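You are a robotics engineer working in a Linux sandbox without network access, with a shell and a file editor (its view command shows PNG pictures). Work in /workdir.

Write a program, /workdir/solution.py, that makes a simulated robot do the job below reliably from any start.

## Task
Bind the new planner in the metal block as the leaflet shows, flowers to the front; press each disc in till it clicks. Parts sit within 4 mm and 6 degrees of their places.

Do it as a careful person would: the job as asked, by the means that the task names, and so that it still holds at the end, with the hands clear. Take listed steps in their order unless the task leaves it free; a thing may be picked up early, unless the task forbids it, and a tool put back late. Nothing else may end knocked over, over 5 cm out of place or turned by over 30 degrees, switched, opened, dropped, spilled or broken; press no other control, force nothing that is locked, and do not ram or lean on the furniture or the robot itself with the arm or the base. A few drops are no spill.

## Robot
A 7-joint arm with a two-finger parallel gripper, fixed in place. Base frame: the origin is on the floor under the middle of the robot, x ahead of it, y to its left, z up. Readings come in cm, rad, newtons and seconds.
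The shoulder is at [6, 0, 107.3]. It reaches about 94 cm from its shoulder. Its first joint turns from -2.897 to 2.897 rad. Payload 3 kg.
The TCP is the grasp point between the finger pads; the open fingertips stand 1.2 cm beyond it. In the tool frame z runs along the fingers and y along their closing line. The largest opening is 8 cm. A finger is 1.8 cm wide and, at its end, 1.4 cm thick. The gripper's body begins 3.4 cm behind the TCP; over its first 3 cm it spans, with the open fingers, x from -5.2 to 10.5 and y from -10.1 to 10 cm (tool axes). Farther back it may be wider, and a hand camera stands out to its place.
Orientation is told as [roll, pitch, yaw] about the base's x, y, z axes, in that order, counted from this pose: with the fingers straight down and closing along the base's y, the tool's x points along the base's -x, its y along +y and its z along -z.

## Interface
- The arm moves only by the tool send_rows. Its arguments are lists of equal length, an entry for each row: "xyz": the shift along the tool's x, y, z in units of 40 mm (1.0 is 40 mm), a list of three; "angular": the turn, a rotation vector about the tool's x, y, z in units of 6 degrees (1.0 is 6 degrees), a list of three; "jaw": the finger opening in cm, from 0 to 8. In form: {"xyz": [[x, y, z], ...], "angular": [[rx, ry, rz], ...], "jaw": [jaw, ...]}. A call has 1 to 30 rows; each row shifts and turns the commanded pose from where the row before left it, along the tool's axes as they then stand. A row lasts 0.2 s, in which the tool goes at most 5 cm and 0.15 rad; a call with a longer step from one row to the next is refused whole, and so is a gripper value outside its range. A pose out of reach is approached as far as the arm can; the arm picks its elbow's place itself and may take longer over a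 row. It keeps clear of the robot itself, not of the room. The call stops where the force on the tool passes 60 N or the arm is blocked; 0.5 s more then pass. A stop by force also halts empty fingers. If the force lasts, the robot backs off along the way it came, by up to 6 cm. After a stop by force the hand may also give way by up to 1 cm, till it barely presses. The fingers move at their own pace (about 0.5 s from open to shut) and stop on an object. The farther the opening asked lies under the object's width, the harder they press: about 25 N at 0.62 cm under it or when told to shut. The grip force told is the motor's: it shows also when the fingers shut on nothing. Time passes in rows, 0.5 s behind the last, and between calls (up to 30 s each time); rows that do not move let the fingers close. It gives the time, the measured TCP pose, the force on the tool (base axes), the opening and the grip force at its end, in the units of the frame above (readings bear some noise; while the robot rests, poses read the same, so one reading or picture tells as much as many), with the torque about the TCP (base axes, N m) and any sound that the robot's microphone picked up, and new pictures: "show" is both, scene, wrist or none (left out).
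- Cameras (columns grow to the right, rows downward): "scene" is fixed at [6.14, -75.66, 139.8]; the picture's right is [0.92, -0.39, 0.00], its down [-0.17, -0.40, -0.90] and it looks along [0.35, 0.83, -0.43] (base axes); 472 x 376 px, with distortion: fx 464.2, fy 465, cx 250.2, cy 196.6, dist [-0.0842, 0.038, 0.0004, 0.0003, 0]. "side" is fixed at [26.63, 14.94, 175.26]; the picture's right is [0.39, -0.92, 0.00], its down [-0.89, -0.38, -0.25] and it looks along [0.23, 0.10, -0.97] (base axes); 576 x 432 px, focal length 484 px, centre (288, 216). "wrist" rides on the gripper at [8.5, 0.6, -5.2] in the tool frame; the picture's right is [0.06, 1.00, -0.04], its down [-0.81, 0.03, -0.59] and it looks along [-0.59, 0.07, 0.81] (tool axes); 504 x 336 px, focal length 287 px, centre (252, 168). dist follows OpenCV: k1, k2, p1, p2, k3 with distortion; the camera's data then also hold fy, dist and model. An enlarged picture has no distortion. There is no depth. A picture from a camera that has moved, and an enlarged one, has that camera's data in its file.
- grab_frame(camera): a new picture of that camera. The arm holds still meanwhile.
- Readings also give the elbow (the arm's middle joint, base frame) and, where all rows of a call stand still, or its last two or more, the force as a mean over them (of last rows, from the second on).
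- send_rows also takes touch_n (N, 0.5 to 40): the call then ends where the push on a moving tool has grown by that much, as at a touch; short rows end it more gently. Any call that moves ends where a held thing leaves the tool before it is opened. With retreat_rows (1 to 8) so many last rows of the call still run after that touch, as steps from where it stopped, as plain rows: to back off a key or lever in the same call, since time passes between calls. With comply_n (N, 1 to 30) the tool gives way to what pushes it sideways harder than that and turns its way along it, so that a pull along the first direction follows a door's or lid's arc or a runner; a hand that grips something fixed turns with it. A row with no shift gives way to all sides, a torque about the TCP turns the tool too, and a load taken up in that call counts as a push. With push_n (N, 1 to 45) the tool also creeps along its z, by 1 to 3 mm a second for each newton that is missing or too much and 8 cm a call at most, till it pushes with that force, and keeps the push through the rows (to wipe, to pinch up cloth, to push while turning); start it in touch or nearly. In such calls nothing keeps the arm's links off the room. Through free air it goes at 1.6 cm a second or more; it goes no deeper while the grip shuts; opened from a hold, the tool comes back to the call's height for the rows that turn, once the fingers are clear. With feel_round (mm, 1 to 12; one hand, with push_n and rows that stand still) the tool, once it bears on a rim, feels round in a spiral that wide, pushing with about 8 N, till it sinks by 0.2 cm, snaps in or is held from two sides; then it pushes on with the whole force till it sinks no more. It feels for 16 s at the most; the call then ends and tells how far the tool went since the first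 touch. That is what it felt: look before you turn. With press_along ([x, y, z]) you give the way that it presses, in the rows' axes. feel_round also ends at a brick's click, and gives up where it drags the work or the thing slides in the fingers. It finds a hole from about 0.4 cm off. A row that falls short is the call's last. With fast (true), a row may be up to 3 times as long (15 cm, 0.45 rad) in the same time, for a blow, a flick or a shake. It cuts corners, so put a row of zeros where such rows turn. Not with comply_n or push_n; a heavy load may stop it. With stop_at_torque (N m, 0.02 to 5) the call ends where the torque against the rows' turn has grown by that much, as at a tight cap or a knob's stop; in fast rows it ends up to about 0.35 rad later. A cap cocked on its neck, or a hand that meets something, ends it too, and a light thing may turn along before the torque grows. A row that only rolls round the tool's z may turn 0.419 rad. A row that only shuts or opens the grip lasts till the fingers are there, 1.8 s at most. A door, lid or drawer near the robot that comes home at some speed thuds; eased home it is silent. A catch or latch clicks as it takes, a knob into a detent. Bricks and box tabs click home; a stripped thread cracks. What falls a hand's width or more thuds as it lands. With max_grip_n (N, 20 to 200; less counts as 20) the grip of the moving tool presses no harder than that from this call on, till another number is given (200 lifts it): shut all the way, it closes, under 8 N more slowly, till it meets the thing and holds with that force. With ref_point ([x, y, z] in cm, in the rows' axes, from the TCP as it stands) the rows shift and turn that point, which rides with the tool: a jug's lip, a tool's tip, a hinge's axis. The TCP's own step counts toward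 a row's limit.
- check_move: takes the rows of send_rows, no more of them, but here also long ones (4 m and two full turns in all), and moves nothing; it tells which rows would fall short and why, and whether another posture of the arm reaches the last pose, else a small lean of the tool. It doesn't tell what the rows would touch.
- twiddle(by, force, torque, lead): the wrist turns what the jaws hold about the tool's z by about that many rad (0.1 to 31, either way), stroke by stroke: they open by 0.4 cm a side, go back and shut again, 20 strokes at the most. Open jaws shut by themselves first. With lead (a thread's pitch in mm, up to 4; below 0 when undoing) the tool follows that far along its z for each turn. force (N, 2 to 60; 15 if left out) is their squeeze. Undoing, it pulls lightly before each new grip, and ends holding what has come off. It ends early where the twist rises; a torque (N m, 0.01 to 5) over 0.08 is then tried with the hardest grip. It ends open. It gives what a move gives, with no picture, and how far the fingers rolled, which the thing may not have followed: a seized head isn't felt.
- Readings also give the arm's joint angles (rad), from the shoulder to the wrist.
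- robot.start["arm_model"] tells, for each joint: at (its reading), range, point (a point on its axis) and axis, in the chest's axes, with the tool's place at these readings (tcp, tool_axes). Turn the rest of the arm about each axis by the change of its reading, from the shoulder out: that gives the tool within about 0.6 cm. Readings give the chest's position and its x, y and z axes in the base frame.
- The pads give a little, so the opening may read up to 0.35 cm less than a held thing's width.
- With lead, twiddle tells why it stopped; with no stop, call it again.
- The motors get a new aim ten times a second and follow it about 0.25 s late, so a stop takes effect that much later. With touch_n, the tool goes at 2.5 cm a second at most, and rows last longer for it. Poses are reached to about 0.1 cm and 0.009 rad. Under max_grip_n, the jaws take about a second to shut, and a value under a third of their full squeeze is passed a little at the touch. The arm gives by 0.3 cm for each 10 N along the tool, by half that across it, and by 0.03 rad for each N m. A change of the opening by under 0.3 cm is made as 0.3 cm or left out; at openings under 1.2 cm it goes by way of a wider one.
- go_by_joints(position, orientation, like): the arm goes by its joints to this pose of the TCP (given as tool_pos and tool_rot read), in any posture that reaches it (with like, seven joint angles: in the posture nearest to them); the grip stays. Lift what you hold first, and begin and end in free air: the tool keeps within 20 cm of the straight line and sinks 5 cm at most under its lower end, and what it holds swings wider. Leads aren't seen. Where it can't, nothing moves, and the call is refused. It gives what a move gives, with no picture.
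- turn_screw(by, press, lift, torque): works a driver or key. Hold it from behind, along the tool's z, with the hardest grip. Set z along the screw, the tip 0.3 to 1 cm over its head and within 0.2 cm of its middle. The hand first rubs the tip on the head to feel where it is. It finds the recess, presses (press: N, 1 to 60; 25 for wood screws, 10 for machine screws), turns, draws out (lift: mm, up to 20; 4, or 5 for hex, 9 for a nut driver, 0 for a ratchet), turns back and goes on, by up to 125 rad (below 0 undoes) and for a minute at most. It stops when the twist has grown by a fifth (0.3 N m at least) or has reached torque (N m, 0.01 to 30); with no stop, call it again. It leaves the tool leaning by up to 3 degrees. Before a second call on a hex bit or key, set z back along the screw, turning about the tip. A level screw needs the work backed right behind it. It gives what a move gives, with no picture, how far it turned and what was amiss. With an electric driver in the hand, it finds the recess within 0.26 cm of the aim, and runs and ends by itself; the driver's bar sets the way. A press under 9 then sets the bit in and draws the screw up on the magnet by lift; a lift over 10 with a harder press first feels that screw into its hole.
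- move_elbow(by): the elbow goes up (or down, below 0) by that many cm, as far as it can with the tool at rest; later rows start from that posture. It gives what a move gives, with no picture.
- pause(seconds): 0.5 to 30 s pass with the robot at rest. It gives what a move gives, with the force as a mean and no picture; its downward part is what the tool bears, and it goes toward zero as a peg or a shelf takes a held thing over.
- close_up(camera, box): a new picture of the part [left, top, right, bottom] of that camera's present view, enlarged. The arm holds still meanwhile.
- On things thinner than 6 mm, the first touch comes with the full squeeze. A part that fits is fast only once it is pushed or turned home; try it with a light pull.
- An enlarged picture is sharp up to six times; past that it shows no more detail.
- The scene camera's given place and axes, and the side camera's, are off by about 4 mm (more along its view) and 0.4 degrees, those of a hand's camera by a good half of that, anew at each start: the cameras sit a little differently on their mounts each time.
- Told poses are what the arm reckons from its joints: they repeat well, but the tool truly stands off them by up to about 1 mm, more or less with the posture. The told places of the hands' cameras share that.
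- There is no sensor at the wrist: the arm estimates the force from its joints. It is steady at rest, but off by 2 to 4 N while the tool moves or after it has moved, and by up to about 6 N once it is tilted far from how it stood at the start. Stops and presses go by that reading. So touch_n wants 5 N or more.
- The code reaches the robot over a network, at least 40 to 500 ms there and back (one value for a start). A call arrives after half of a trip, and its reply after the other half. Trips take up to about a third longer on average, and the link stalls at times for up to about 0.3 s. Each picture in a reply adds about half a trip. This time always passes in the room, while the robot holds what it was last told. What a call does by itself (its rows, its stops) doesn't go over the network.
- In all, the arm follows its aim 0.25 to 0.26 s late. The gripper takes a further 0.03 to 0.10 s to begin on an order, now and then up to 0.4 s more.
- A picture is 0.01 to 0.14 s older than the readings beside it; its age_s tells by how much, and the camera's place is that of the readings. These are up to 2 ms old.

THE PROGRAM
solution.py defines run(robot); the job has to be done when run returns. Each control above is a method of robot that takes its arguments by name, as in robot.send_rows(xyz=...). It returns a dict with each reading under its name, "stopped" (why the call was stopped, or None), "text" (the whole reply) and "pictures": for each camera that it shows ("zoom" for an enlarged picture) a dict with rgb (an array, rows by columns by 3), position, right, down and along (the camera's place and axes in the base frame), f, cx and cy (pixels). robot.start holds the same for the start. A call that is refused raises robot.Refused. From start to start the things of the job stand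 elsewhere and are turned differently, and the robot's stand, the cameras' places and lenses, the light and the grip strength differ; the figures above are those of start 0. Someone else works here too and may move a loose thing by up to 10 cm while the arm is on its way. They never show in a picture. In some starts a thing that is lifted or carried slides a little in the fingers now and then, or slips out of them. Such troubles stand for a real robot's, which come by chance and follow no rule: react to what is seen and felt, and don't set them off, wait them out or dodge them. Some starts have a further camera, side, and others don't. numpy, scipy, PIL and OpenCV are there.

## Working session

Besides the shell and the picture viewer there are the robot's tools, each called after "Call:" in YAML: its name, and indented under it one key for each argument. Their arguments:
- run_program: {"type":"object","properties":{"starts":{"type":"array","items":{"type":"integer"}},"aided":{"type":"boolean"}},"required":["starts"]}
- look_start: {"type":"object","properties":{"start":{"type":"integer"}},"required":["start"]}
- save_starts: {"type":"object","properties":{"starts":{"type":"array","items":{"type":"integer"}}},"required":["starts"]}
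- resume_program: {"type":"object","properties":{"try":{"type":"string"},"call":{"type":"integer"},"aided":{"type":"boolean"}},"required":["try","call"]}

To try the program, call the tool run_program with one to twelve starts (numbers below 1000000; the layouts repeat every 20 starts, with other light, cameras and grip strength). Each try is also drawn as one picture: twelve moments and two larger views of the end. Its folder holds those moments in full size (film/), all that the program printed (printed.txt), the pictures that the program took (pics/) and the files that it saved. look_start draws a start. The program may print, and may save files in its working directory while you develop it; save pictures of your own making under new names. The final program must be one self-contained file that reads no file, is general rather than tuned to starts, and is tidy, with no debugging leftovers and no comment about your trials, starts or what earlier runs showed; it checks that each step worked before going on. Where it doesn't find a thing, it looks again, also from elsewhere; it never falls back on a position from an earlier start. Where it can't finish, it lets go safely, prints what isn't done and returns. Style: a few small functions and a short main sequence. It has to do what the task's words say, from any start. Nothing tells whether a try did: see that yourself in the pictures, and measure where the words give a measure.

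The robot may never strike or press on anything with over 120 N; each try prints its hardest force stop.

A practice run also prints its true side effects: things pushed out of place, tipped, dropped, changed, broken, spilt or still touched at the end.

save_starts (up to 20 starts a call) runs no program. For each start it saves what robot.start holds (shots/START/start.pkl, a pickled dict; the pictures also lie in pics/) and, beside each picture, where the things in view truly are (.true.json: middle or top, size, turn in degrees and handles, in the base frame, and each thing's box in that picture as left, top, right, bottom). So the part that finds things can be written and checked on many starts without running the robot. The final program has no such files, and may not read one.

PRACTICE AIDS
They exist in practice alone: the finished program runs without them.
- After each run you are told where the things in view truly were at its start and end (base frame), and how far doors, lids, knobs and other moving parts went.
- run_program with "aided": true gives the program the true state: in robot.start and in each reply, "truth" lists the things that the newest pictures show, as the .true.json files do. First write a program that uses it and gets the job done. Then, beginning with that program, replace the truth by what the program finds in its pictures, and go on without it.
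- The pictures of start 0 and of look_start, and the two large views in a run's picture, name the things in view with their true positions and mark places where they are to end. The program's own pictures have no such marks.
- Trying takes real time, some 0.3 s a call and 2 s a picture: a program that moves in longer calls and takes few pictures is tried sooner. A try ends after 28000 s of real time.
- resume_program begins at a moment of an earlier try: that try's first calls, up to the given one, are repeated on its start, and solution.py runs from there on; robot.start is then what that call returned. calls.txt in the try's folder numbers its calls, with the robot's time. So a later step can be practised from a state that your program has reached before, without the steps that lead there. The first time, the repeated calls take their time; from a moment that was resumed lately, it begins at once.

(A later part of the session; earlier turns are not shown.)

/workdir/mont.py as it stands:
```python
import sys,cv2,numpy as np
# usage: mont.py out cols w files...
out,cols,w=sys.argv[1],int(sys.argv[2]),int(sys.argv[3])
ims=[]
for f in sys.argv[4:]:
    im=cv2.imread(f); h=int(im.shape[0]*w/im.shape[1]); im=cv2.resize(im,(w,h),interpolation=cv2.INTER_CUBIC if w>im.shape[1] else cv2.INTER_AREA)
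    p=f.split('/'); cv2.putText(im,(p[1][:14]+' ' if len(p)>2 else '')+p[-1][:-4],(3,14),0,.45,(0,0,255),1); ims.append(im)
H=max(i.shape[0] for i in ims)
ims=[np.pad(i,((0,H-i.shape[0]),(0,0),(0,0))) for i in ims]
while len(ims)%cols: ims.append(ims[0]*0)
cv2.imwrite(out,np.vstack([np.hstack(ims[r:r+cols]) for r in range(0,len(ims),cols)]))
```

View /workdir/v/m.png

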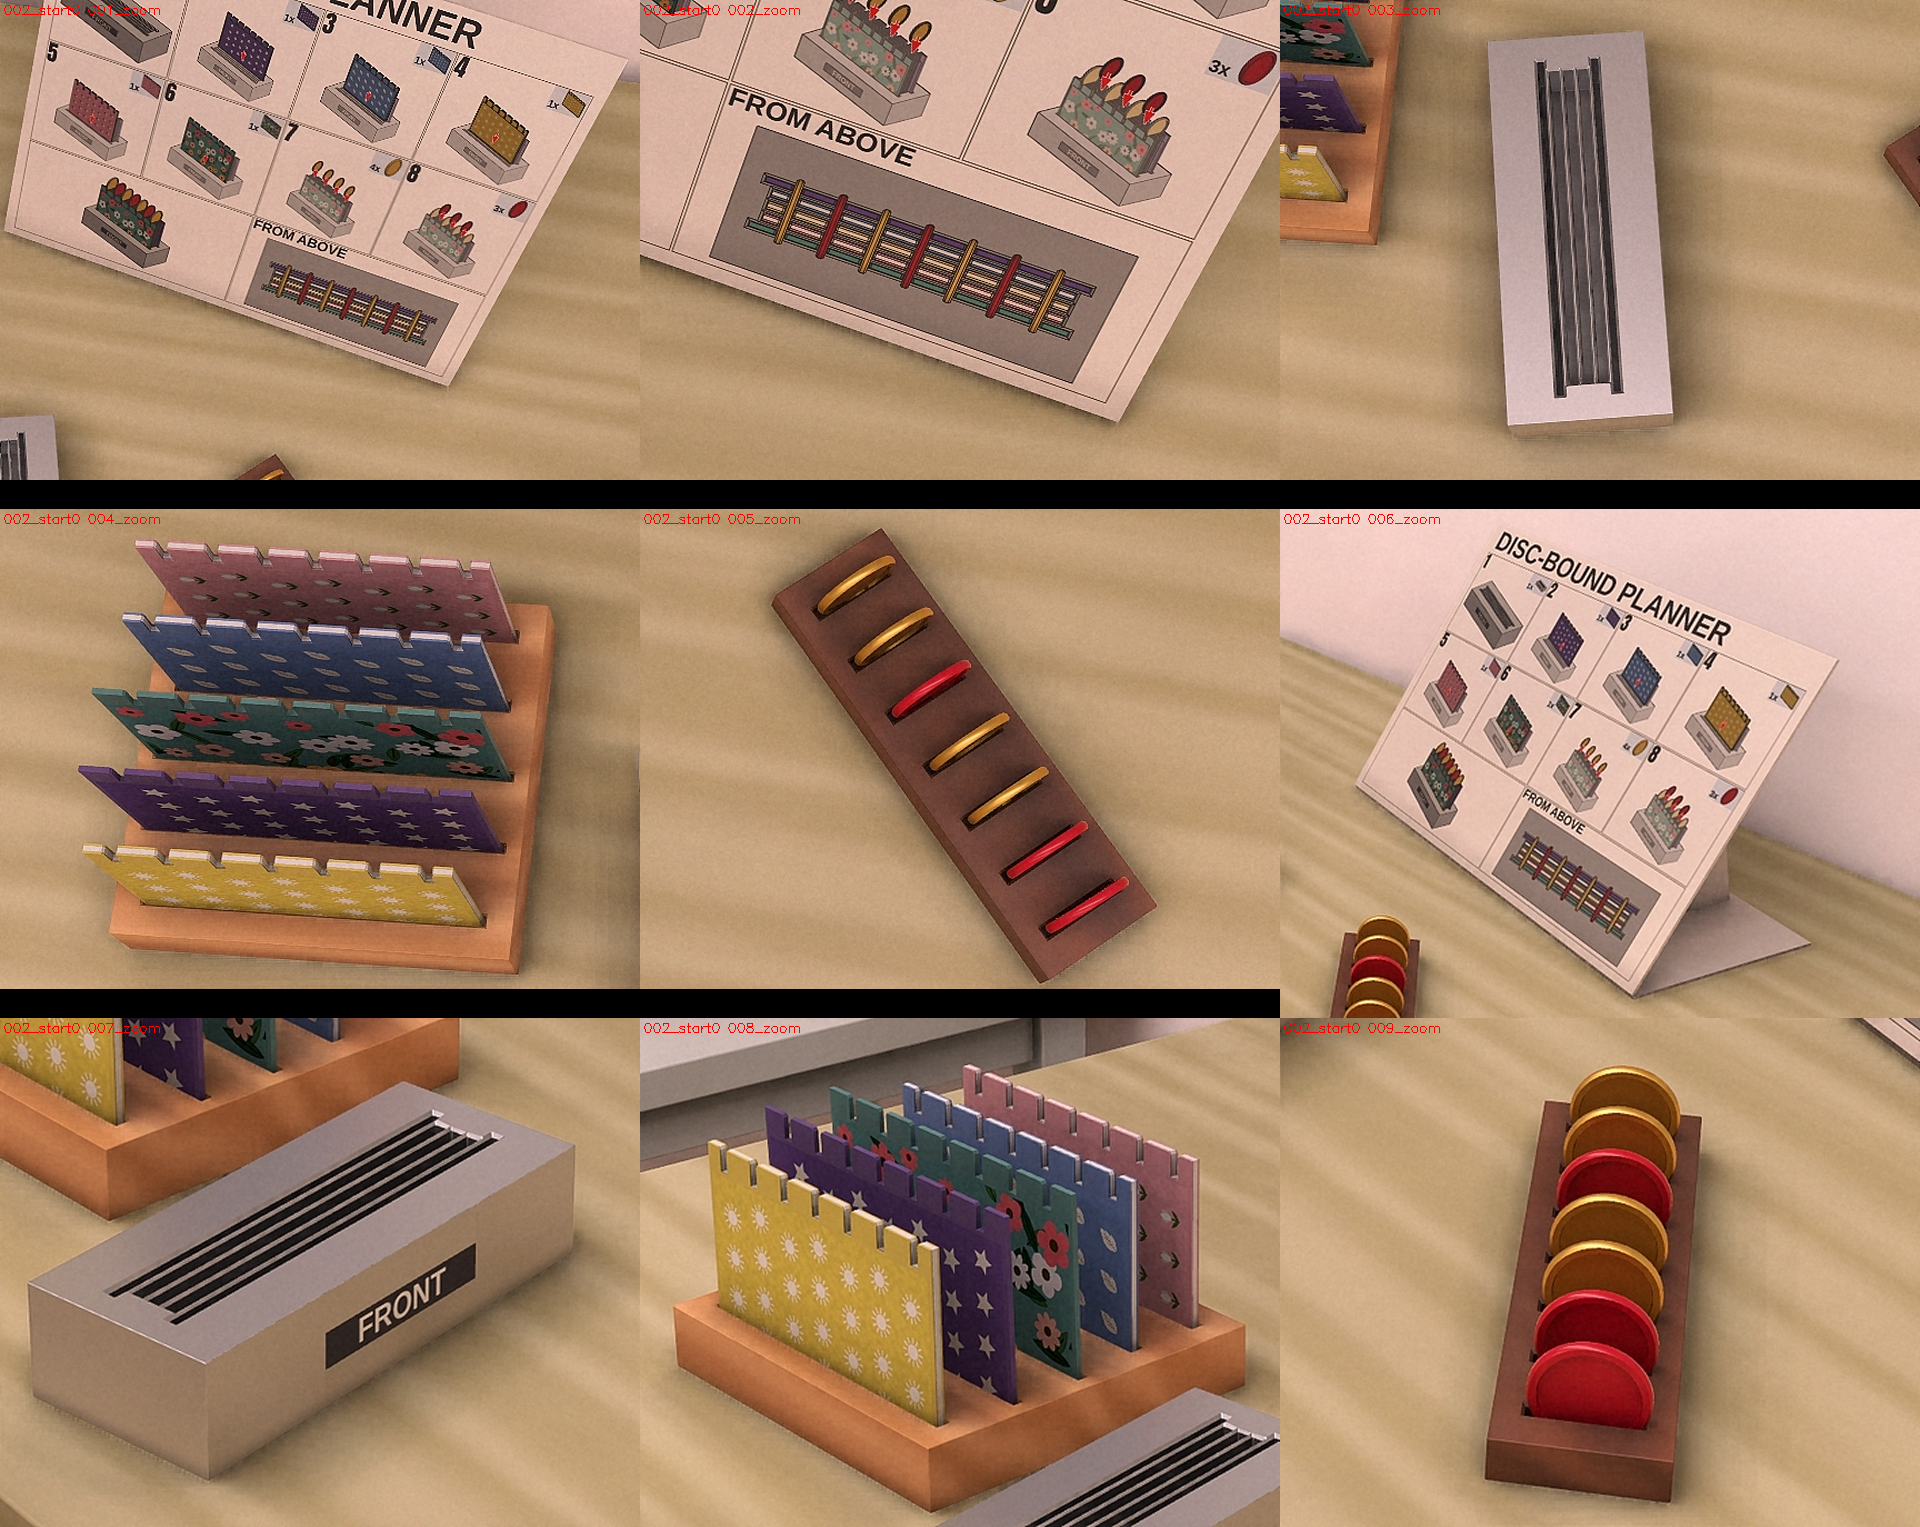

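View /workdir/runs/002_start0/film.png

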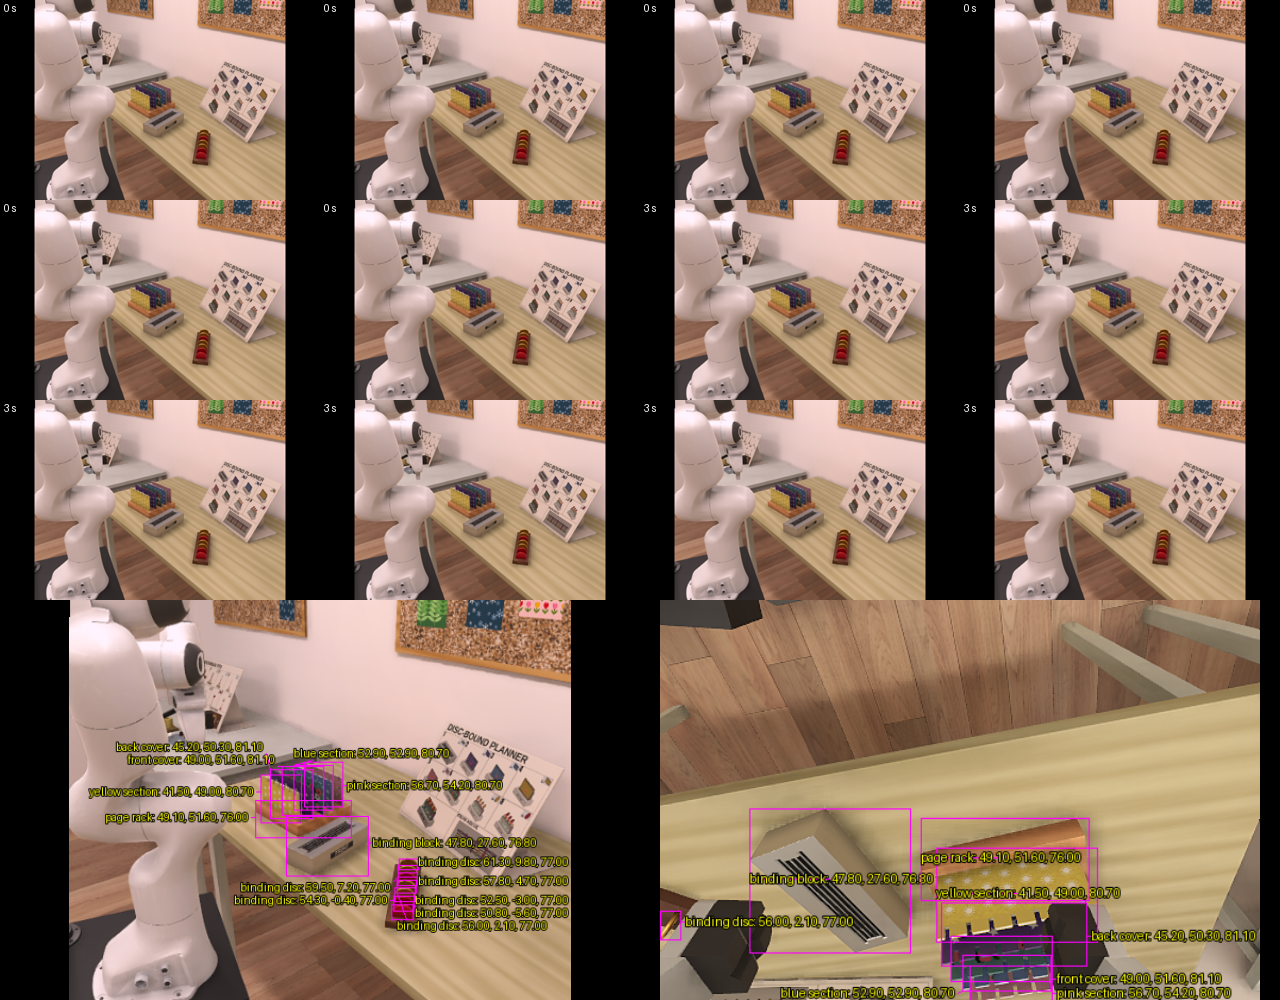

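```bash
cd /workdir; cat > lib0.py <<'E'
import numpy as np, cv2, pickle
from scipy.spatial.transform import Rotation as Rot
DOWN=np.diag([-1.,1,-1])
def rz(a): return Rot.from_euler('z',a).as_matrix()
def toolR(yaw,pitch=0.): return Rot.from_euler('xyz',[0,pitch,yaw]).as_matrix()@DOWN
def wrap(a): return (a+np.pi)%(2*np.pi)-np.pi
class Arm:
    def __init__(s,robot):
        s.robot=robot; s.jaw=8.; s.log=[]; s.truth=robot.start.get('truth'); s.take(robot.start)
    def take(s,r):
        if r.get('truth'): s.truth=r['truth']
        if 'tool_pos' in r:
            s.r=r; s.p=np.array(r['tool_pos']); s.rot=np.array(r['tool_rot']); s.R=Rot.from_euler('xyz',r['tool_rot']).as_matrix()@DOWN; s.q=np.array(r['joint angles'])
        return r
    def rows(s,poses,jaw):
        p,R=s.p,s.R; X=[];A=[]
        for p1,R1 in poses:
            X.append((R.T@(p1-p)/4).tolist()); A.append((Rot.from_matrix(R.T@R1).as_rotvec()/np.radians(6)).tolist()); p,R=p1,R1
        return dict(xyz=X,angular=A,jaw=[float(jaw)]*len(X))
    def yaw_now(s):
        y=s.q[0]+s.q[2]-s.q[6]; return y+wrap(s.rot[2]-y)
    def unwrap(s,p,yaw):
        az=np.arctan2(p[1],p[0]-6); return az+0.785+wrap(yaw-az-0.785)
    def go(s,p,yaw,pitch=0.,jaw=None,step=4.,**kw):
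        if jaw is not None: s.jaw=jaw
        p=np.array(p,float); e1=np.array([0,pitch,s.unwrap(p,yaw)])
        while True:
            e0=np.array([s.rot[0],s.rot[1],s.yaw_now()])
            n=int(max(1,np.ceil(np.linalg.norm(p-s.p)/step),np.ceil(np.linalg.norm(e1-e0)/0.135)))
            poses=[(s.p+(p-s.p)*k/n,Rot.from_euler('xyz',e0+(e1-e0)*k/n).as_matrix()@DOWN) for k in range(1,min(n,30)+1)]
            r=s.take(s.robot.send_rows(**s.rows(poses,s.jaw),**kw))
            if n<=30 or r['stopped']: return r
    def say(s,tag=''):
        r=s.r
        extra=[l for l in r['text'].split('\n') if l.split(':')[0] not in ('t','tool_pos','tool_rot','contact_force','moment','width','grasp_force','joint angles','elbow','chest position','chest axes')]
        print(tag,'t',r['t'],r['tool_pos'],r['tool_rot'],'F',r['contact_force'],'M',r['moment'],'w',r['width'],r['grasp_force'],'stop',r['stopped'],extra)
    def snap(s,tag,cam='wrist',box=None):
        r=s.take(s.robot.grab_frame(camera=cam) if box is None else s.robot.close_up(camera=cam,box=[float(b) for b in box]))
        pic=list(r['pictures'].values())[0]
        s.log.append(dict(tag=tag,pic=pic,p=s.p,R=s.R,q=s.q,truth=r.get('truth')))
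        return pic
    def save(s): pickle.dump(s.log,open('log.pkl','wb'))
def project(pic,P):
    d=np.asarray(P)-pic['position']; z=d@pic['along']
    return np.stack([pic['cx']+pic['f']*(d@pic['right'])/z,pic['cy']+pic['f']*(d@pic['down'])/z],-1)
def thing(truth,name): return [t for t in (truth['things'] if isinstance(truth,dict) else truth) if t['name']==name]
E
cat > e1.py <<'E'
def run(robot):
    a=Arm(robot); T=a.truth
    print([t['name'] for t in T] if isinstance(T,list) else T.keys())
    b=thing(T,'binding block')[0]; c=np.array(b['centre']); yb=np.radians(b['yaw']); top=b['foot_top_z'][1]
    u=np.array([np.cos(yb),np.sin(yb),0]); c[2]=top
    Z=np.array([0,0,1.])
    tgt=c+Z*22
    a.go(tgt,yb); a.say(str(tgt)+str(yb)); print(a.r['text']); print(a.r.keys())
    a.go(tgt,yb); a.say('again')
    a.go(tgt,yb); a.say('again')
    a.snap('b22')
    a.go(c+Z*14,yb,jaw=0.5); a.say(); a.snap('b14')
    a.go(c+Z*10+u*12,yb,pitch=0.63,jaw=8); a.say(); pic=a.snap('bend')
    x,y=project(pic,c+u*9.2); a.snap('bendz',box=[x-48,y-32,x+48,y+32])
    a.go(c+Z*22,yb)
    ds=thing(T,'binding disc'); dc=np.mean([d['centre'] for d in ds],0); yd=np.radians(ds[0]['yaw'])+np.pi/2
    a.go(dc+Z*22,yd); a.say()
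    a.go(dc+Z*8,yd,jaw=1.8); a.say(); a.snap('d8')
    a.go(dc+Z*4.5,yd,jaw=1.8); a.say(); a.snap('d4')
    pic=robot.start['pictures']['scene']; x,y=project(pic,a.p); a.snap('fing','scene',[x-40,y-40,x+40,y+24])
    a.go(dc+Z*8,yd+np.pi/2+0.03,jaw=0.45); a.say(); a.snap('d8b')
    x,y=project(pic,a.p); a.snap('fing2','scene',[x-40,y-40,x+40,y+24])
    a.save()
E
cat lib0.py e1.py > solution.py
```

```text
(no output)
```

Call:
run_program:
  starts: [0]
  aided: true

```text
start 0: the program ran to its end; ended at 21 s after 19 calls; force stops 0; side effects: none; picture: runs/003_start0/film.png
truly, at the start (base frame, cm): binding block middle [47.8, 27.6, 76.8], turned 27.0 degrees; front cover middle [49.0, 51.6, 81.1], turned -71.0 degrees; pink section middle [56.7, 54.2, 80.7], turned 109.0 degrees; yellow section middle [41.5, 49.0, 80.7], turned 109.0 degrees; blue section middle [52.9, 52.9, 80.7], turned 109.0 degrees; back cover middle [45.2, 50.3, 81.1], turned -71.0 degrees; binding disc middle [61.3, 9.8, 77.0], turned -124.0 degrees; binding disc middle [57.8, 4.7, 77.0], turned -124.0 degrees; binding disc middle [59.5, 7.2, 77.0], turned -124.0 degrees; binding disc middle [52.5, -3.0, 77.0], turned -124.0 degrees; binding disc middle [54.3, -0.4, 77.0], turned -124.0 degrees; binding disc middle [50.8, -5.6, 77.0], turned -126.0 degrees; binding disc middle [56.0, 2.1, 77.0], turned -124.0 degrees; page rack middle [49.1, 51.6, 76.0], turned -71.0 degrees
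truly, at the end (base frame, cm): binding block middle [47.8, 27.6, 76.8], turned 27.0 degrees; front cover middle [49.0, 51.6, 81.1], turned -71.0 degrees; pink section middle [56.7, 54.2, 80.7], turned 109.0 degrees; yellow section middle [41.5, 49.0, 80.7], turned 109.0 degrees; blue section middle [52.9, 52.9, 80.7], turned 109.0 degrees; back cover middle [45.2, 50.3, 81.1], turned -71.0 degrees; binding disc middle [61.3, 9.8, 77.0], turned -124.0 degrees; binding disc middle [57.8, 4.7, 77.0], turned -124.0 degrees; binding disc middle [59.5, 7.2, 77.0], turned -124.0 degrees; binding disc middle [52.5, -3.0, 77.0], turned -124.0 degrees; binding disc middle [54.3, -0.4, 77.0], turned -124.0 degrees; binding disc middle [50.8, -5.6, 77.0], turned -126.0 degrees; binding disc middle [56.0, 2.1, 77.0], turned -124.0 degrees; disc rack middle [55.9, 2.2, 75.2], turned -124.0 degrees; leaflet middle [86.6, 19.3, 87.9], turned -88.0 degrees
['binding block', 'front cover', 'pink section', 'yellow section', 'blue section', 'back cover', 'binding disc', 'binding disc', 'binding disc', 'binding disc', 'binding disc', 'binding disc', 'binding disc', 'page rack']
[ 47.8  27.6 101.3]0.47123889803846897 t 2.6 [47.86, 27.51, 101.33] [0.0, 0.002, 0.471] F [-0.3, -0.2, 0.2] M [0.09, -0.13, -0.16] w 8.0 0.1 stop None ["joints allow a turn about the tool's z of: [1.92, -3.84]"]
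t: 2.6
tool_pos: [47.86, 27.51, 101.33]
tool_rot: [0.0, 0.002, 0.471]
contact_force: [-0.3, -0.2, 0.2]
moment: [0.09, -0.13, -0.16]
width: 8.0
grasp_force: 0.1
joint angles: [1.002, -0.075, -0.417, 2.307, -0.038, 0.904, 0.138]
elbow: [11.62, 2.6, 139.38]
joints allow a turn about the tool's z of: [1.92, -3.84]
chest position: [0.01, -0.01, 107.29]
chest axes: [[1.0, -0.0001, 0.0], [0.0001, 1.0, 0.0], [0.0, 0.0, 1.0]]
dict_keys(['stopped', 'text', 't', 'tool_pos', 'tool_rot', 'contact_force', 'moment', 'width', 'grasp_force', 'joint angles', 'elbow', "joints allow a turn about the tool's z of", 'chest position', 'chest axes', 'truth', 'pictures'])
again t 3.6 [47.75, 27.71, 101.33] [-0.002, 0.0, 0.471] F [0.1, -0.5, 0.1] M [0.12, -0.12, -0.22] w 8.0 0.1 stop None ["joints allow a turn about the tool's z of: [1.92, -3.84]"]
again t 4.5 [47.82, 27.53, 101.22] [-0.002, 0.0, 0.471] F [-0.5, -1.0, 0.7] M [0.13, -0.12, -0.13] w 8.0 0.0 stop None ["joints allow a turn about the tool's z of: [1.92, -3.84]"]
 t 6.0 [47.84, 27.7, 93.32] [0.003, 0.0, 0.471] F [-0.2, 0.5, -0.3] M [-0.04, -0.11, 0.05] w 0.55 0.0 stop None ["joints allow a turn about the tool's z of: [1.92, -3.665]"]
 t 8.1 [58.41, 33.11, 89.38] [0.005, 0.627, 0.48] F [0.0, -0.4, 1.2] M [0.2, -0.08, 0.0] w 8.0 0.1 stop None ["joints allow a turn about the tool's z of: [2.269, -3.84]"]
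 t 13.7 [56.05, 2.26, 99.0] [0.0, 0.002, -0.59] F [-0.4, 0.3, -0.2] M [-0.04, -0.16, -0.04] w 8.0 0.0 stop None ["joints allow a turn about the tool's z of: [1.396, -4.887]"]
 t 15.3 [56.01, 2.03, 84.97] [0.002, 0.002, -0.59] F [0.0, -0.4, 0.7] M [0.15, -0.03, 0.03] w 1.8 0.1 stop None ["joints allow a turn about the tool's z of: [2.094, -4.363]"]
 t 16.6 [56.09, 2.09, 81.51] [-0.005, 0.0, -0.597] F [-1.0, -1.7, 0.3] M [0.27, -0.15, 0.0] w 1.8 0.0 stop None ["joints allow a turn about the tool's z of: [2.094, -5.061]"]
 t 20.4 [55.95, 2.12, 85.0] [-0.003, -0.002, 1.007] F [-0.5, 1.8, 0.3] M [-0.16, 0.07, -0.13] w 0.39 0.0 stop None ["joints allow a turn about the tool's z of: [3.665, -2.793]"]
```

```bash
cd /workdir; ls runs/003_start0 runs/003_start0/pics | grep -v json | tr '\n' ' '; python3 mont.py v/m.png 3 640 $(ls runs/003_start0/pics/*.png | grep -v 000_); head -c 1500 runs/003_start0/calls.txt
```

```text
runs/003_start0: calls.txt film film.png log.pkl pics printed.txt solution.py  runs/003_start0/pics: 000_scene.png 000_side.png 000_wrist.png 004_wrist.png 007_wrist.png 009_wrist.png 010_zoom.png 015_wrist.png 017_wrist.png 018_zoom.png 021_wrist.png 022_zoom.png 1 2.6 s send_rows
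2 3.6 s send_rows
3 4.5 s send_rows
4 4.7 s grab_frame
5 6.0 s send_rows
6 6.2 s grab_frame
7 8.1 s send_rows
8 8.3 s grab_frame
9 8.7 s close_up
10 10.6 s send_rows
11 13.7 s send_rows
12 15.3 s send_rows
13 15.5 s grab_frame
14 16.6 s send_rows
15 16.8 s grab_frame
16 17.2 s close_up
17 20.4 s send_rows
18 20.7 s grab_frame
19 21.0 s close_up
```

View /workdir/v/m.png

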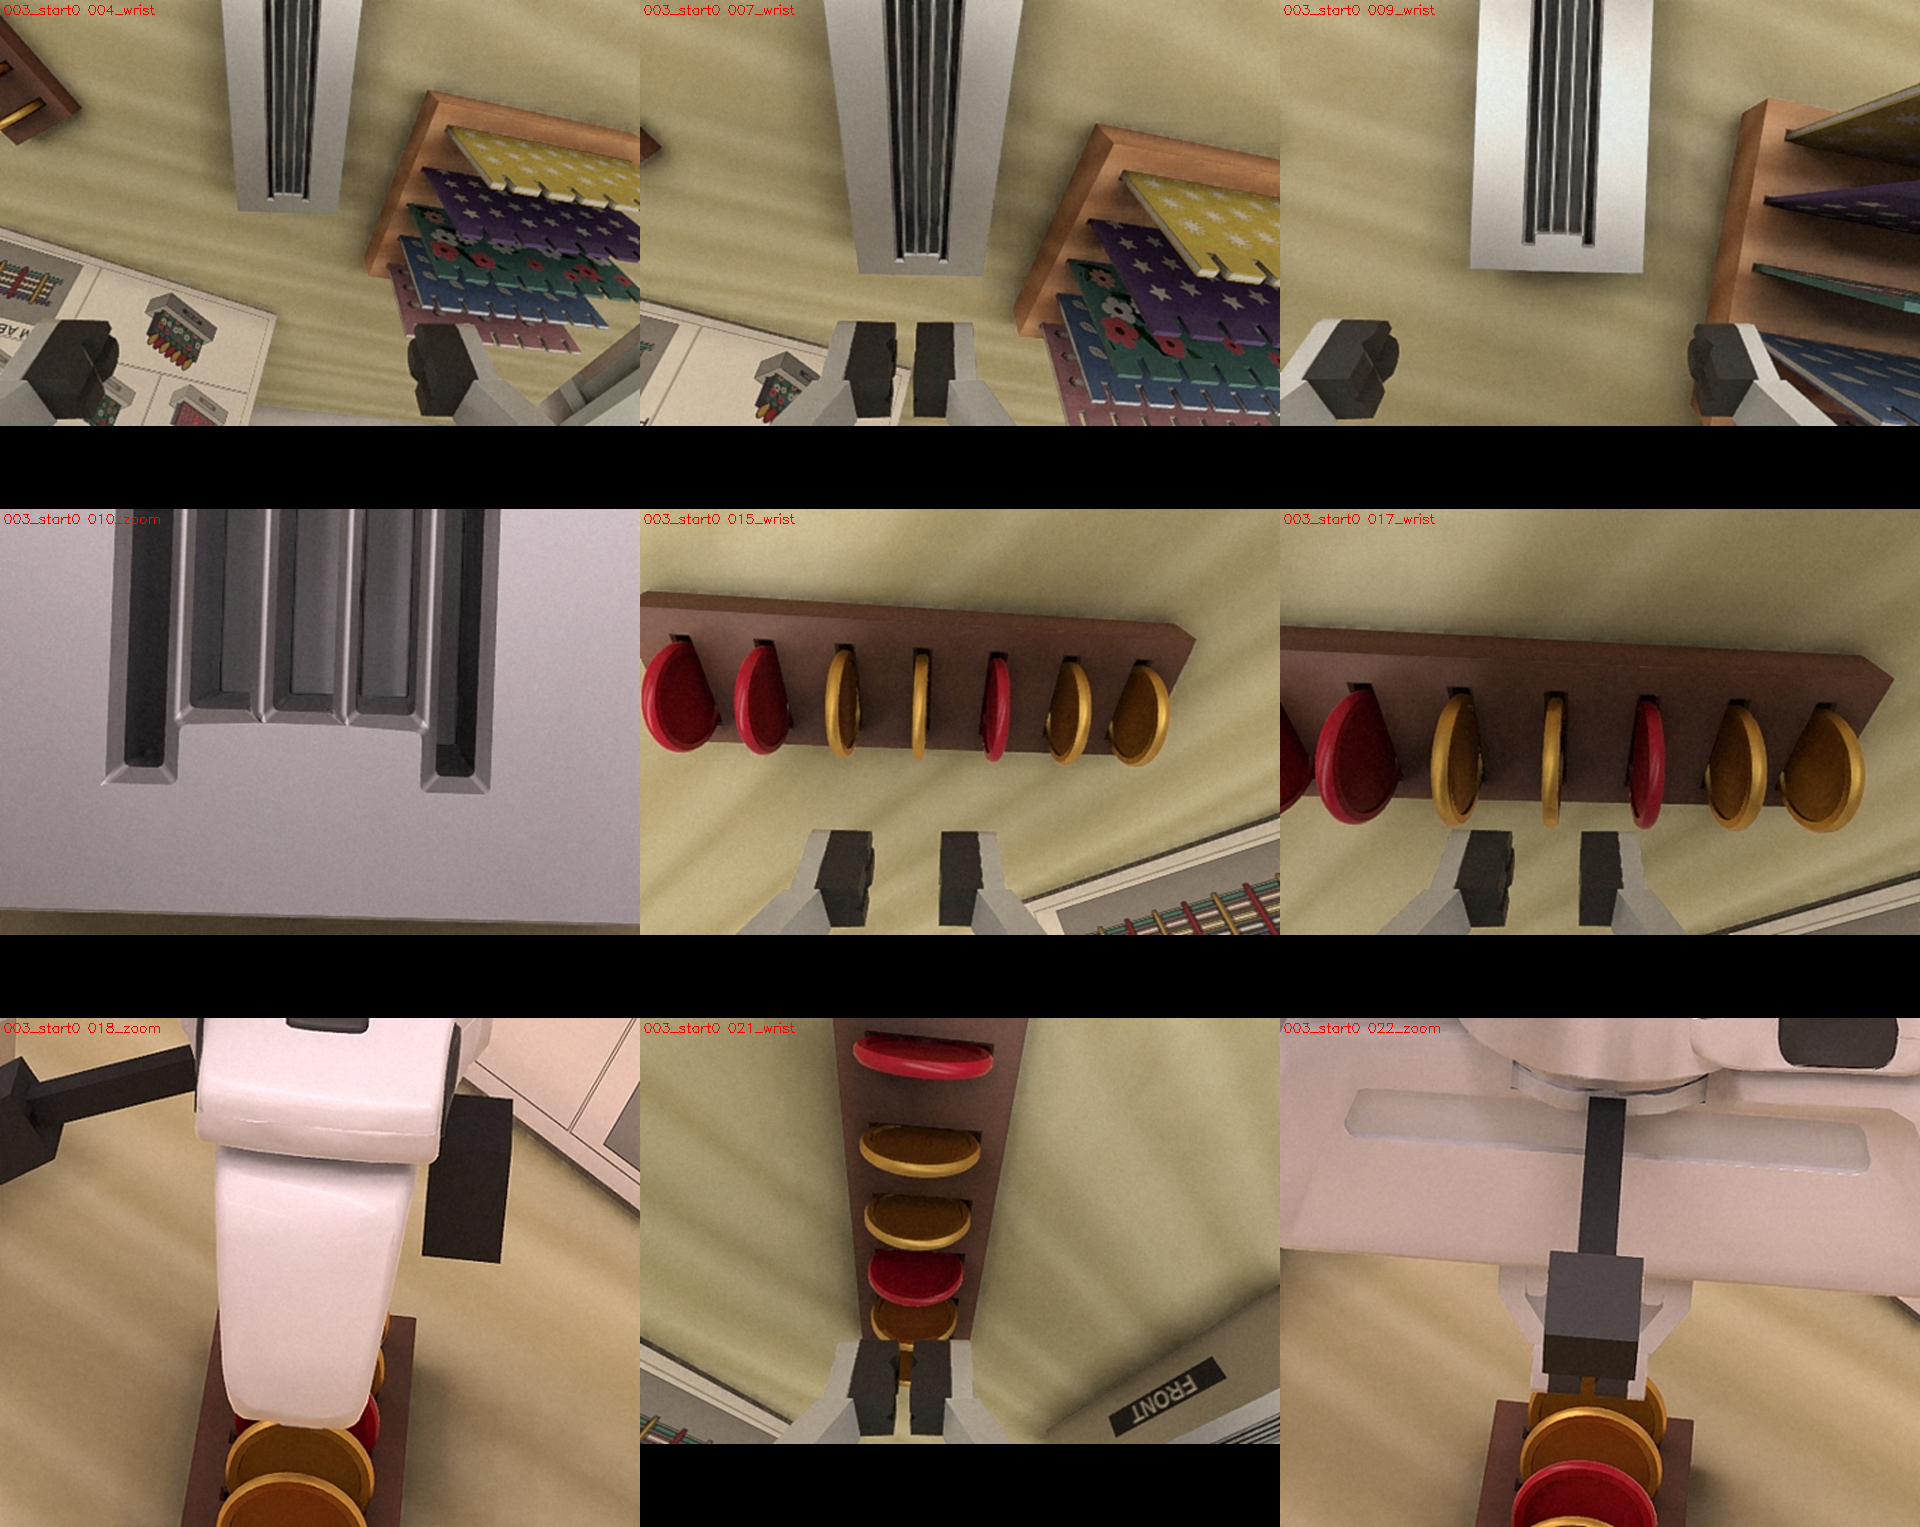

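```bash
cd /workdir; cat > an.py <<'E'
import numpy as np,cv2,pickle,json
from lib0 import *
def loadpic(f):
    d=json.load(open(f[:-4]+'.json')); d={k:(np.array(v) if isinstance(v,list) else v) for k,v in d.items()}; d['rgb']=cv2.imread(f)[...,::-1].copy(); return d
def rect(pic,o,u,v,ur,vr,res):
    U,V=np.meshgrid(np.arange(ur[0],ur[1],res),np.arange(vr[0],vr[1],res))
    px=project(pic,o+U[...,None]*u+V[...,None]*v).astype(np.float32)
    return cv2.remap(pic['rgb'],px[...,0],px[...,1],cv2.INTER_CUBIC)
def ticks(im,ur,vr,res,st=0.5):
    im=im.copy()
    for x in np.arange(np.ceil(ur[0]/st)*st,ur[1],st):
        c=int(round((x-ur[0])/res)); cv2.line(im,(c,0),(c,8),(255,0,0)); cv2.putText(im,f'{x:g}',(c-8,20),0,.35,(255,0,0))
    for x in np.arange(np.ceil(vr[0]/st)*st,vr[1],st):
        c=int(round((x-vr[0])/res)); cv2.line(im,(0,c),(8,c),(255,0,0)); cv2.putText(im,f'{x:g}',(10,c+4),0,.35,(255,0,0))
    return im
def edges(prof,x0,res,th=1.5):
    from scipy.ndimage import gaussian_filter1d
    from scipy.signal import find_peaks
    g=gaussian_filter1d(prof.astype(float),1.5,axis=0,order=1); m=np.linalg.norm(g,axis=1)/1.7
    return [(round(float(x0+i*res),2),round(float(g[i].mean()),1)) for i in find_peaks(m,height=th)[0]]
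E
python3 -c "
from an import *
L=pickle.load(open('runs/003_start0/log.pkl','rb'))
for l in L:
    pic=l['pic']; print(l['tag'],l['R'].T@(pic['position']-l['p']),l['R'].T@pic['along'],l['R'].T@pic['right'])
c=np.array([47.8,27.6,79.3]); y=np.radians(27); u=np.array([np.cos(y),np.sin(y),0]); v=np.cross([0,0,1],u)
pic=L[3]['pic']
im=rect(pic,c,u,v,(7.4,11.4),(-3,3),.01)
print('across',edges(im[:,30:80].mean(1),-3,.01))
print('across',edges(im[:,170:190].mean(1),-3,.01))
print('along mid',edges(im[290:310].mean(0),7.4,.01))
print('along cov',edges(im[140:160].mean(0),7.4,.01))
for k in (0,1,2):
    im2=rect(L[k]['pic'],c,u,v,(0,12),(-6,6),.02); print(edges(im2[:,200:400].mean(1),-6,.02))
Z=np.array([0,0,1.])
y=np.radians(-71); u=np.array([np.cos(y),np.sin(y),0])
p1=loadpic('runs/002_start0/pics/008_zoom.png'); p2=loadpic('runs/002_start0/pics/004_zoom.png')
ims=[]
for p in (p1,p2):
  for o in ([41.5,49,86.6],[45.2,50.3,87.3]):
    ims.append(ticks(rect(p,np.array(o),u,-Z,(-11,11),(-1.5,3),.015),(-11,11),(-1.5,3),.015,1))
cv2.imwrite('v/m.png',np.vstack(ims)[...,::-1])
"
```

```text
b22 [ 8.56920316  0.54898466 -5.22110841] [-0.58474948  0.06878394  0.80826405] [ 0.06391044  0.99721603 -0.03859451]
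b14 [ 8.62332767  0.51277987 -5.18848501] [-0.58629561  0.06822296  0.8072083 ] [ 0.06373222  0.99731899 -0.03800822]
bend [ 8.54407289  0.49646142 -5.15574868] [-0.58486621  0.0687369   0.80815259] [ 0.06364192  0.99724429 -0.03868003]
bendz [ 8.54994007  0.49650191 -5.1638465 ] [-0.58580886  0.06881073  0.80746998] [ 0.06335164  0.99728421 -0.03889014]
d8 [ 8.56483202  0.52848467 -5.14183395] [-0.58419552  0.06688677  0.80886862] [ 0.06408402  0.99724417 -0.03627749]
d4 [ 8.62275798  0.545484   -5.19279232] [-0.58449608  0.06738224  0.8085732 ] [ 0.06369889  0.99736685 -0.03698728]
fing [ -2.39830551 -92.67164025 -57.82736657] [0.17810621 0.88517413 0.42987952] [-0.98024715  0.19764503 -0.00098823]
d8b [ 8.55337747  0.58014703 -5.19888097] [-0.58493155  0.06554494  0.80847848] [ 0.06053397  0.99750548 -0.03711382]
fing2 [ 92.25080084   0.37053234 -54.98597048] [-0.88756928  0.15000169  0.43562797] [-0.1649964  -0.98626283  0.00328879]
across [(-2.1, -18.5), (-1.93, -14.9), (-1.53, 10.1), (-1.44, 22.8), (-1.39, -22.3), (-1.3, -7.8), (-1.03, -2.7), (-0.99, 7.5), (-0.62, 21.8), (-0.57, -24.8), (-0.48, -6.6), (-0.33, -2.7), (-0.29, 8.6), (0.0, 2.5), (0.12, -5.3), (0.21, 21.1), (0.26, -26.1), (0.35, -10.6), (0.4, 9.3), (0.72, 2.7), (0.85, -13.9), (0.89, 2.4), (0.94, 8.8), (1.04, 21.2), (1.09, -25.5), (1.17, -7.5), (1.35, -7.3), (1.57, 15.9), (1.73, 23.2)]
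across [(-2.11, -15.3), (-1.93, -16.5), (-1.54, 14.4), (-1.45, 15.2), (-1.39, -8.9), (-1.28, -2.8), (-0.71, 2.5), (-0.67, -2.6), (-0.6, 9.2), (-0.55, -6.5), (-0.45, -3.3), (0.12, 2.4), (0.15, -2.2), (0.23, 7.6), (0.27, -6.9), (0.37, -2.9), (0.91, 2.8), (1.02, 7.8), (1.08, -18.4), (1.17, -5.2), (1.35, -6.5), (1.56, 18.1), (1.72, 18.3)]
along mid [(8.93, -9.1), (9.12, 10.3), (9.24, 14.4), (11.17, -14.0), (11.36, -15.0)]
along cov [(9.23, -2.9), (9.71, 6.6), (9.88, 8.4), (11.18, -13.1), (11.38, -7.5)]
[(-4.76, 3.1), (-2.16, -4.2), (-1.96, -9.0), (-1.6, 10.5), (-1.36, -9.8), (-1.12, 1.8), (-0.74, 8.4), (-0.56, -6.8), (0.1, 6.6), (0.28, -6.9), (0.9, 5.6), (1.12, -8.8), (1.5, 7.9), (4.28, -4.6)]
[(-4.8, 2.3), (-2.18, -5.0), (-1.98, -9.3), (-1.56, 11.6), (-1.36, -11.2), (-0.76, 7.8), (-0.54, -7.9), (-0.32, 1.8), (0.12, 6.6), (0.28, -8.5), (0.88, 9.6), (1.1, -11.1), (1.48, 11.4), (1.66, 4.0), (4.28, -4.0)]
[(-4.72, 17.1), (-2.12, -17.9), (-1.94, -12.1), (-1.5, 21.9), (-1.38, -18.2), (-1.04, -4.8), (-0.68, 20.5), (-0.54, -20.0), (-0.3, 1.8), (0.16, 17.5), (0.28, -18.4), (0.8, -2.1), (0.98, 18.9), (1.12, -22.3), (1.54, 10.7), (1.7, 21.3), (4.32, -18.5)]
```

View /workdir/v/m.png

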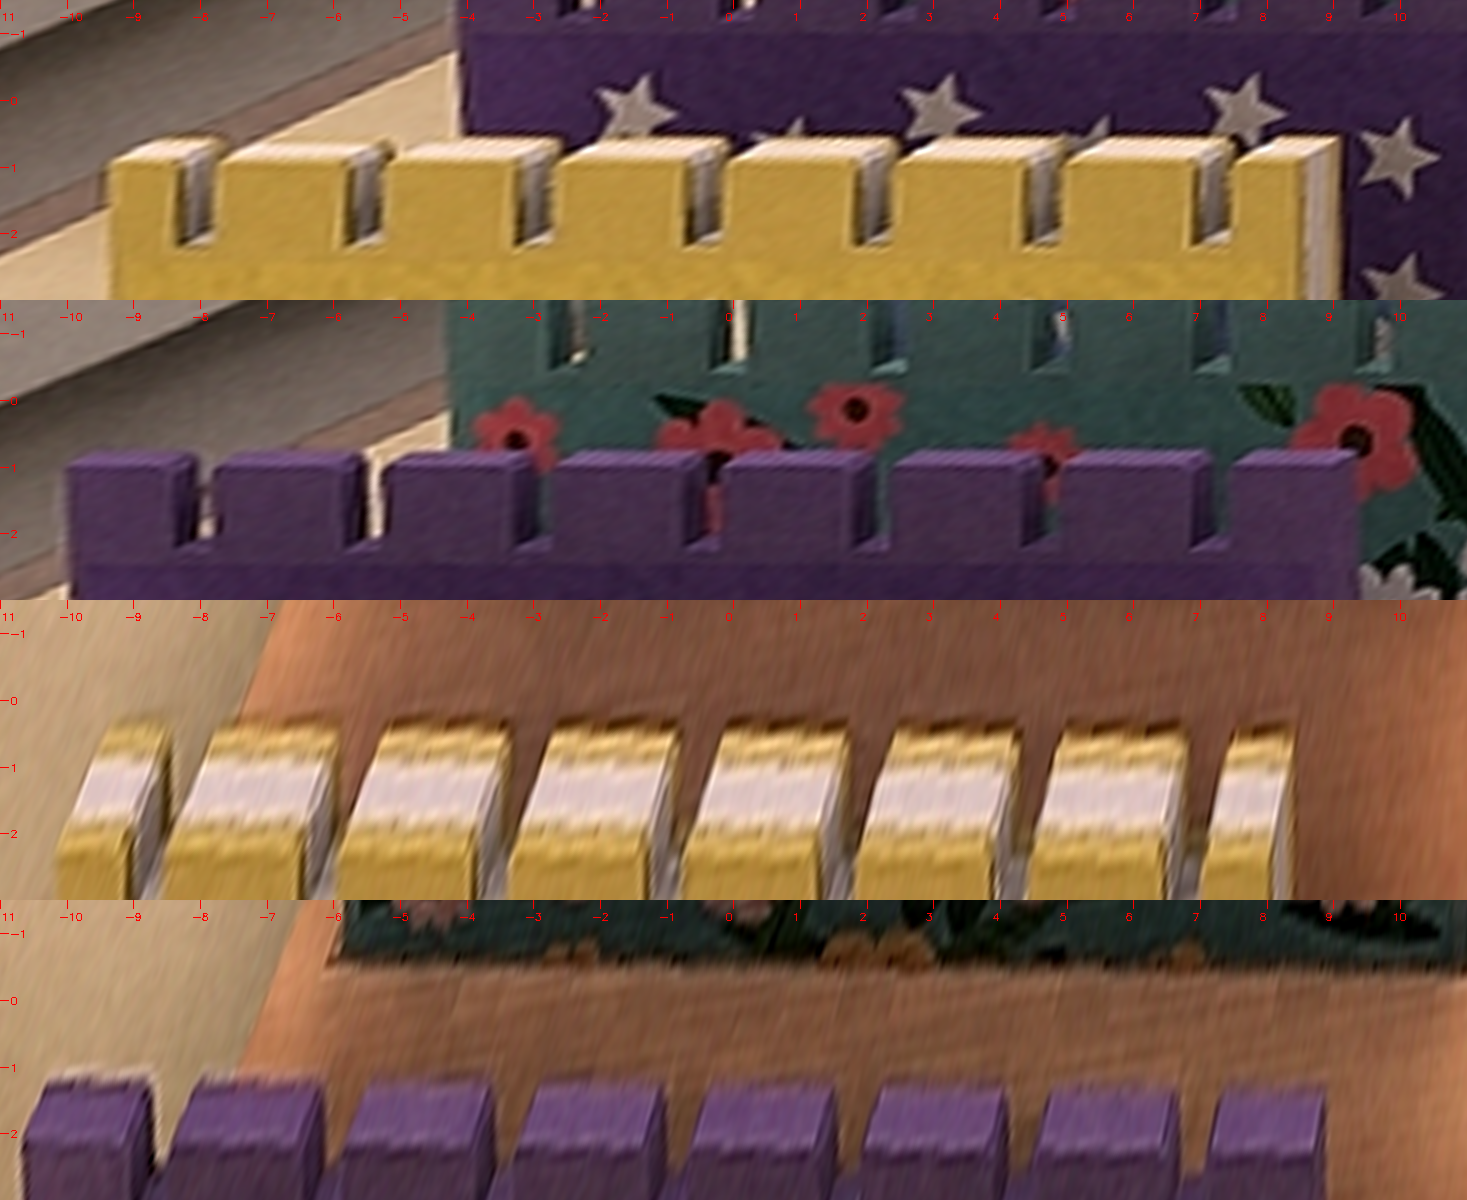

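```bash
cd /workdir; cat > e2.py <<'E'
def run(robot):
    a=Arm(robot); T=a.truth
    b=thing(T,'binding block')[0]; c=np.array(b['centre']); yb=np.radians(b['yaw']); top=b['foot_top_z'][1]
    u=np.array([np.cos(yb),np.sin(yb),0]); c[2]=top
    Z=np.array([0,0,1.])
    def sn(tag):
        p0=a.p.copy(); pic=a.snap(tag); print(tag,p0,a.p,a.rot,pic['position'],pic['along'],a.q)
    a.go(c+Z*22,yb); a.go(c+Z*14,yb,jaw=3); sn('a')
    def rel(x,y,z,n=1):
        a.take(robot.send_rows(xyz=[[x/4,y/4,z/4]]+[[0,0,0]]*(n-1),angular=[[0,0,0]]*n,jaw=[3]*n))
    rel(0,0,0); sn('zero')
    a.take(robot.pause(seconds=2)); sn('pause')
    for i in range(4): rel(0,.05,0); sn('y+.05')
    for i in range(4): rel(0,-.05,0); sn('y-.05')
    for i in range(2): rel(0,0,-2); rel(0,0,2); sn('updown')
    for d in (-1.57,-.8,0,.8,1.57,2.3,3.14):
        a.go(c+Z*14,yb+d); sn('yaw')
    a.save()
E
cat lib0.py e2.py > solution.py
```

```text
(no output)
```

Call:
run_program:
  starts: [0]
  aided: true

```text
start 0: the program ran to its end; ended at 41 s after 43 calls; force stops 0; side effects: none; picture: runs/004_start0/film.png
truly, at the start (base frame, cm): binding block middle [47.8, 27.6, 76.8], turned 27.0 degrees; front cover middle [49.0, 51.6, 81.1], turned -71.0 degrees; pink section middle [56.7, 54.2, 80.7], turned 109.0 degrees; yellow section middle [41.5, 49.0, 80.7], turned 109.0 degrees; blue section middle [52.9, 52.9, 80.7], turned 109.0 degrees; back cover middle [45.2, 50.3, 81.1], turned -71.0 degrees; binding disc middle [61.3, 9.8, 77.0], turned -124.0 degrees; binding disc middle [57.8, 4.7, 77.0], turned -124.0 degrees; binding disc middle [59.5, 7.2, 77.0], turned -124.0 degrees; binding disc middle [52.5, -3.0, 77.0], turned -124.0 degrees;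 binding disc middle [54.3, -0.4, 77.0], turned -124.0 degrees; binding disc middle [50.8, -5.6, 77.0], turned -126.0 degrees; binding disc middle [56.0, 2.1, 77.0], turned -124.0 degrees; page rack middle [49.1, 51.6, 76.0], turned -71.0 degrees
truly, at the end (base frame, cm): binding block middle [47.8, 27.6, 76.8], turned 27.0 degrees; front cover middle [49.0, 51.6, 81.1], turned -71.0 degrees; pink section middle [56.7, 54.2, 80.7], turned 109.0 degrees; yellow section middle [41.5, 49.0, 80.7], turned 109.0 degrees; blue section middle [52.9, 52.9, 80.7], turned 109.0 degrees; back cover middle [45.2, 50.3, 81.1], turned -71.0 degrees; binding disc middle [61.3, 9.8, 77.0], turned -124.0 degrees; binding disc middle [57.8, 4.7, 77.0], turned -124.0 degrees; binding disc middle [59.5, 7.2, 77.0], turned -124.0 degrees; binding disc middle [52.5, -3.0, 77.0], turned -124.0 degrees; binding disc middle [54.3, -0.4, 77.0], turned -124.0 degrees; binding disc middle [50.8, -5.6, 77.0], turned -126.0 degrees; binding disc middle [56.0, 2.1, 77.0], turned -124.0 degrees; page rack middle [49.1, 51.6, 76.0], turned -71.0 degrees; disc rack middle [55.9, 2.2, 75.2], turned -124.0 degrees; leaflet middle [86.6, 19.3, 87.9], turned -88.0 degrees
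2.381  0.049  0.689  0.08 ]
y+.05 [47.72 27.85 93.34] [47.72 27.85 93.34] [ 0.003 -0.004  0.47 ] [39.82 24.43 98.49] [ 0.4929  0.3295 -0.8053] [ 0.988  0.073 -0.398  2.381  0.049  0.689  0.084]
y+.05 [47.72 27.85 93.35] [47.72 27.85 93.35] [ 0.003 -0.004  0.47 ] [39.82 24.42 98.49] [ 0.4929  0.3295 -0.8053] [ 0.988  0.073 -0.398  2.381  0.049  0.689  0.084]
y-.05 [47.72 27.85 93.34] [47.72 27.85 93.34] [ 0.003 -0.004  0.47 ] [39.82 24.42 98.49] [ 0.4929  0.3295 -0.8053] [ 0.988  0.073 -0.398  2.381  0.049  0.689  0.084]
y-.05 [47.72 27.85 93.35] [47.72 27.85 93.35] [ 0.003 -0.004  0.47 ] [39.82 24.42 98.49] [ 0.4929  0.3295 -0.8053] [ 0.988  0.073 -0.398  2.381  0.049  0.689  0.084]
y-.05 [47.77 27.73 93.34] [47.77 27.73 93.34] [ 0.003 -0.004  0.47 ] [39.87 24.32 98.49] [ 0.4928  0.3296 -0.8052] [ 0.986  0.073 -0.4    2.381  0.049  0.689  0.08 ]
y-.05 [47.77 27.74 93.33] [47.77 27.74 93.33] [ 0.003 -0.004  0.47 ] [39.87 24.32 98.49] [ 0.4928  0.3296 -0.8053] [ 0.986  0.073 -0.4    2.381  0.049  0.689  0.08 ]
updown [47.85 27.7  93.36] [47.85 27.7  93.36] [ 0.003 -0.005  0.47 ] [39.93 24.25 98.5 ] [ 0.4926  0.3296 -0.8054] [ 0.977  0.073 -0.393  2.379  0.049  0.689  0.08 ]
updown [47.82 27.69 93.35] [47.82 27.69 93.35] [ 0.003 -0.005  0.47 ] [39.91 24.24 98.51] [ 0.4927  0.3296 -0.8054] [ 0.97   0.073 -0.384  2.381  0.047  0.689  0.08 ]
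yaw [47.79 27.64 93.34] [47.79 27.64 93.34] [-0.005  0.    -1.096] [44.32 35.48 98.54] [ 0.3239 -0.4901 -0.8093] [ 1.126  0.08  -0.539  2.375  0.066  0.703  1.632]
yaw [47.81 27.52 93.29] [47.81 27.52 93.29] [ 0.005 -0.005 -0.328] [39.82 30.79 98.44] [ 0.5799 -0.1219 -0.8056] [ 1.061  0.073 -0.478  2.386  0.052  0.684  0.873]
yaw [47.81 27.62 93.29] [47.81 27.62 93.29] [0.002 0.007 0.475] [39.98 24.21 98.53] [ 0.4852  0.3247 -0.8119] [ 0.998  0.079 -0.414  2.374  0.051  0.703  0.072]
yaw [47.76 27.64 93.28] [47.76 27.64 93.28] [-0.005 -0.002  1.269] [44.67 19.59 98.47] [ 0.1151  0.58   -0.8065] [ 0.939  0.072 -0.353  2.384  0.033  0.686 -0.709]
yaw [47.82 27.58 93.3 ] [47.82 27.58 93.3 ] [0.007 0.003 2.038] [51.19 19.7  98.53] [-0.3273  0.4893 -0.8083] [ 0.881  0.075 -0.298  2.374  0.03   0.703 -1.477]
yaw [47.82 27.59 93.3 ] [47.82 27.59 93.3 ] [-0.01   0.     2.772] [55.58 23.9  98.5 ] [-0.5687  0.1586 -0.8072] [ 0.829  0.068 -0.246  2.384  0.037  0.682 -2.217]
yaw [47.81 27.6  93.29] [47.81 27.6  93.29] [ 0.005 -0.007 -2.67 ] [55.73 31.04 98.41] [-0.4964 -0.3301 -0.8029] [ 0.773  0.073 -0.188  2.374  0.016  0.705 -3.04 ]
```

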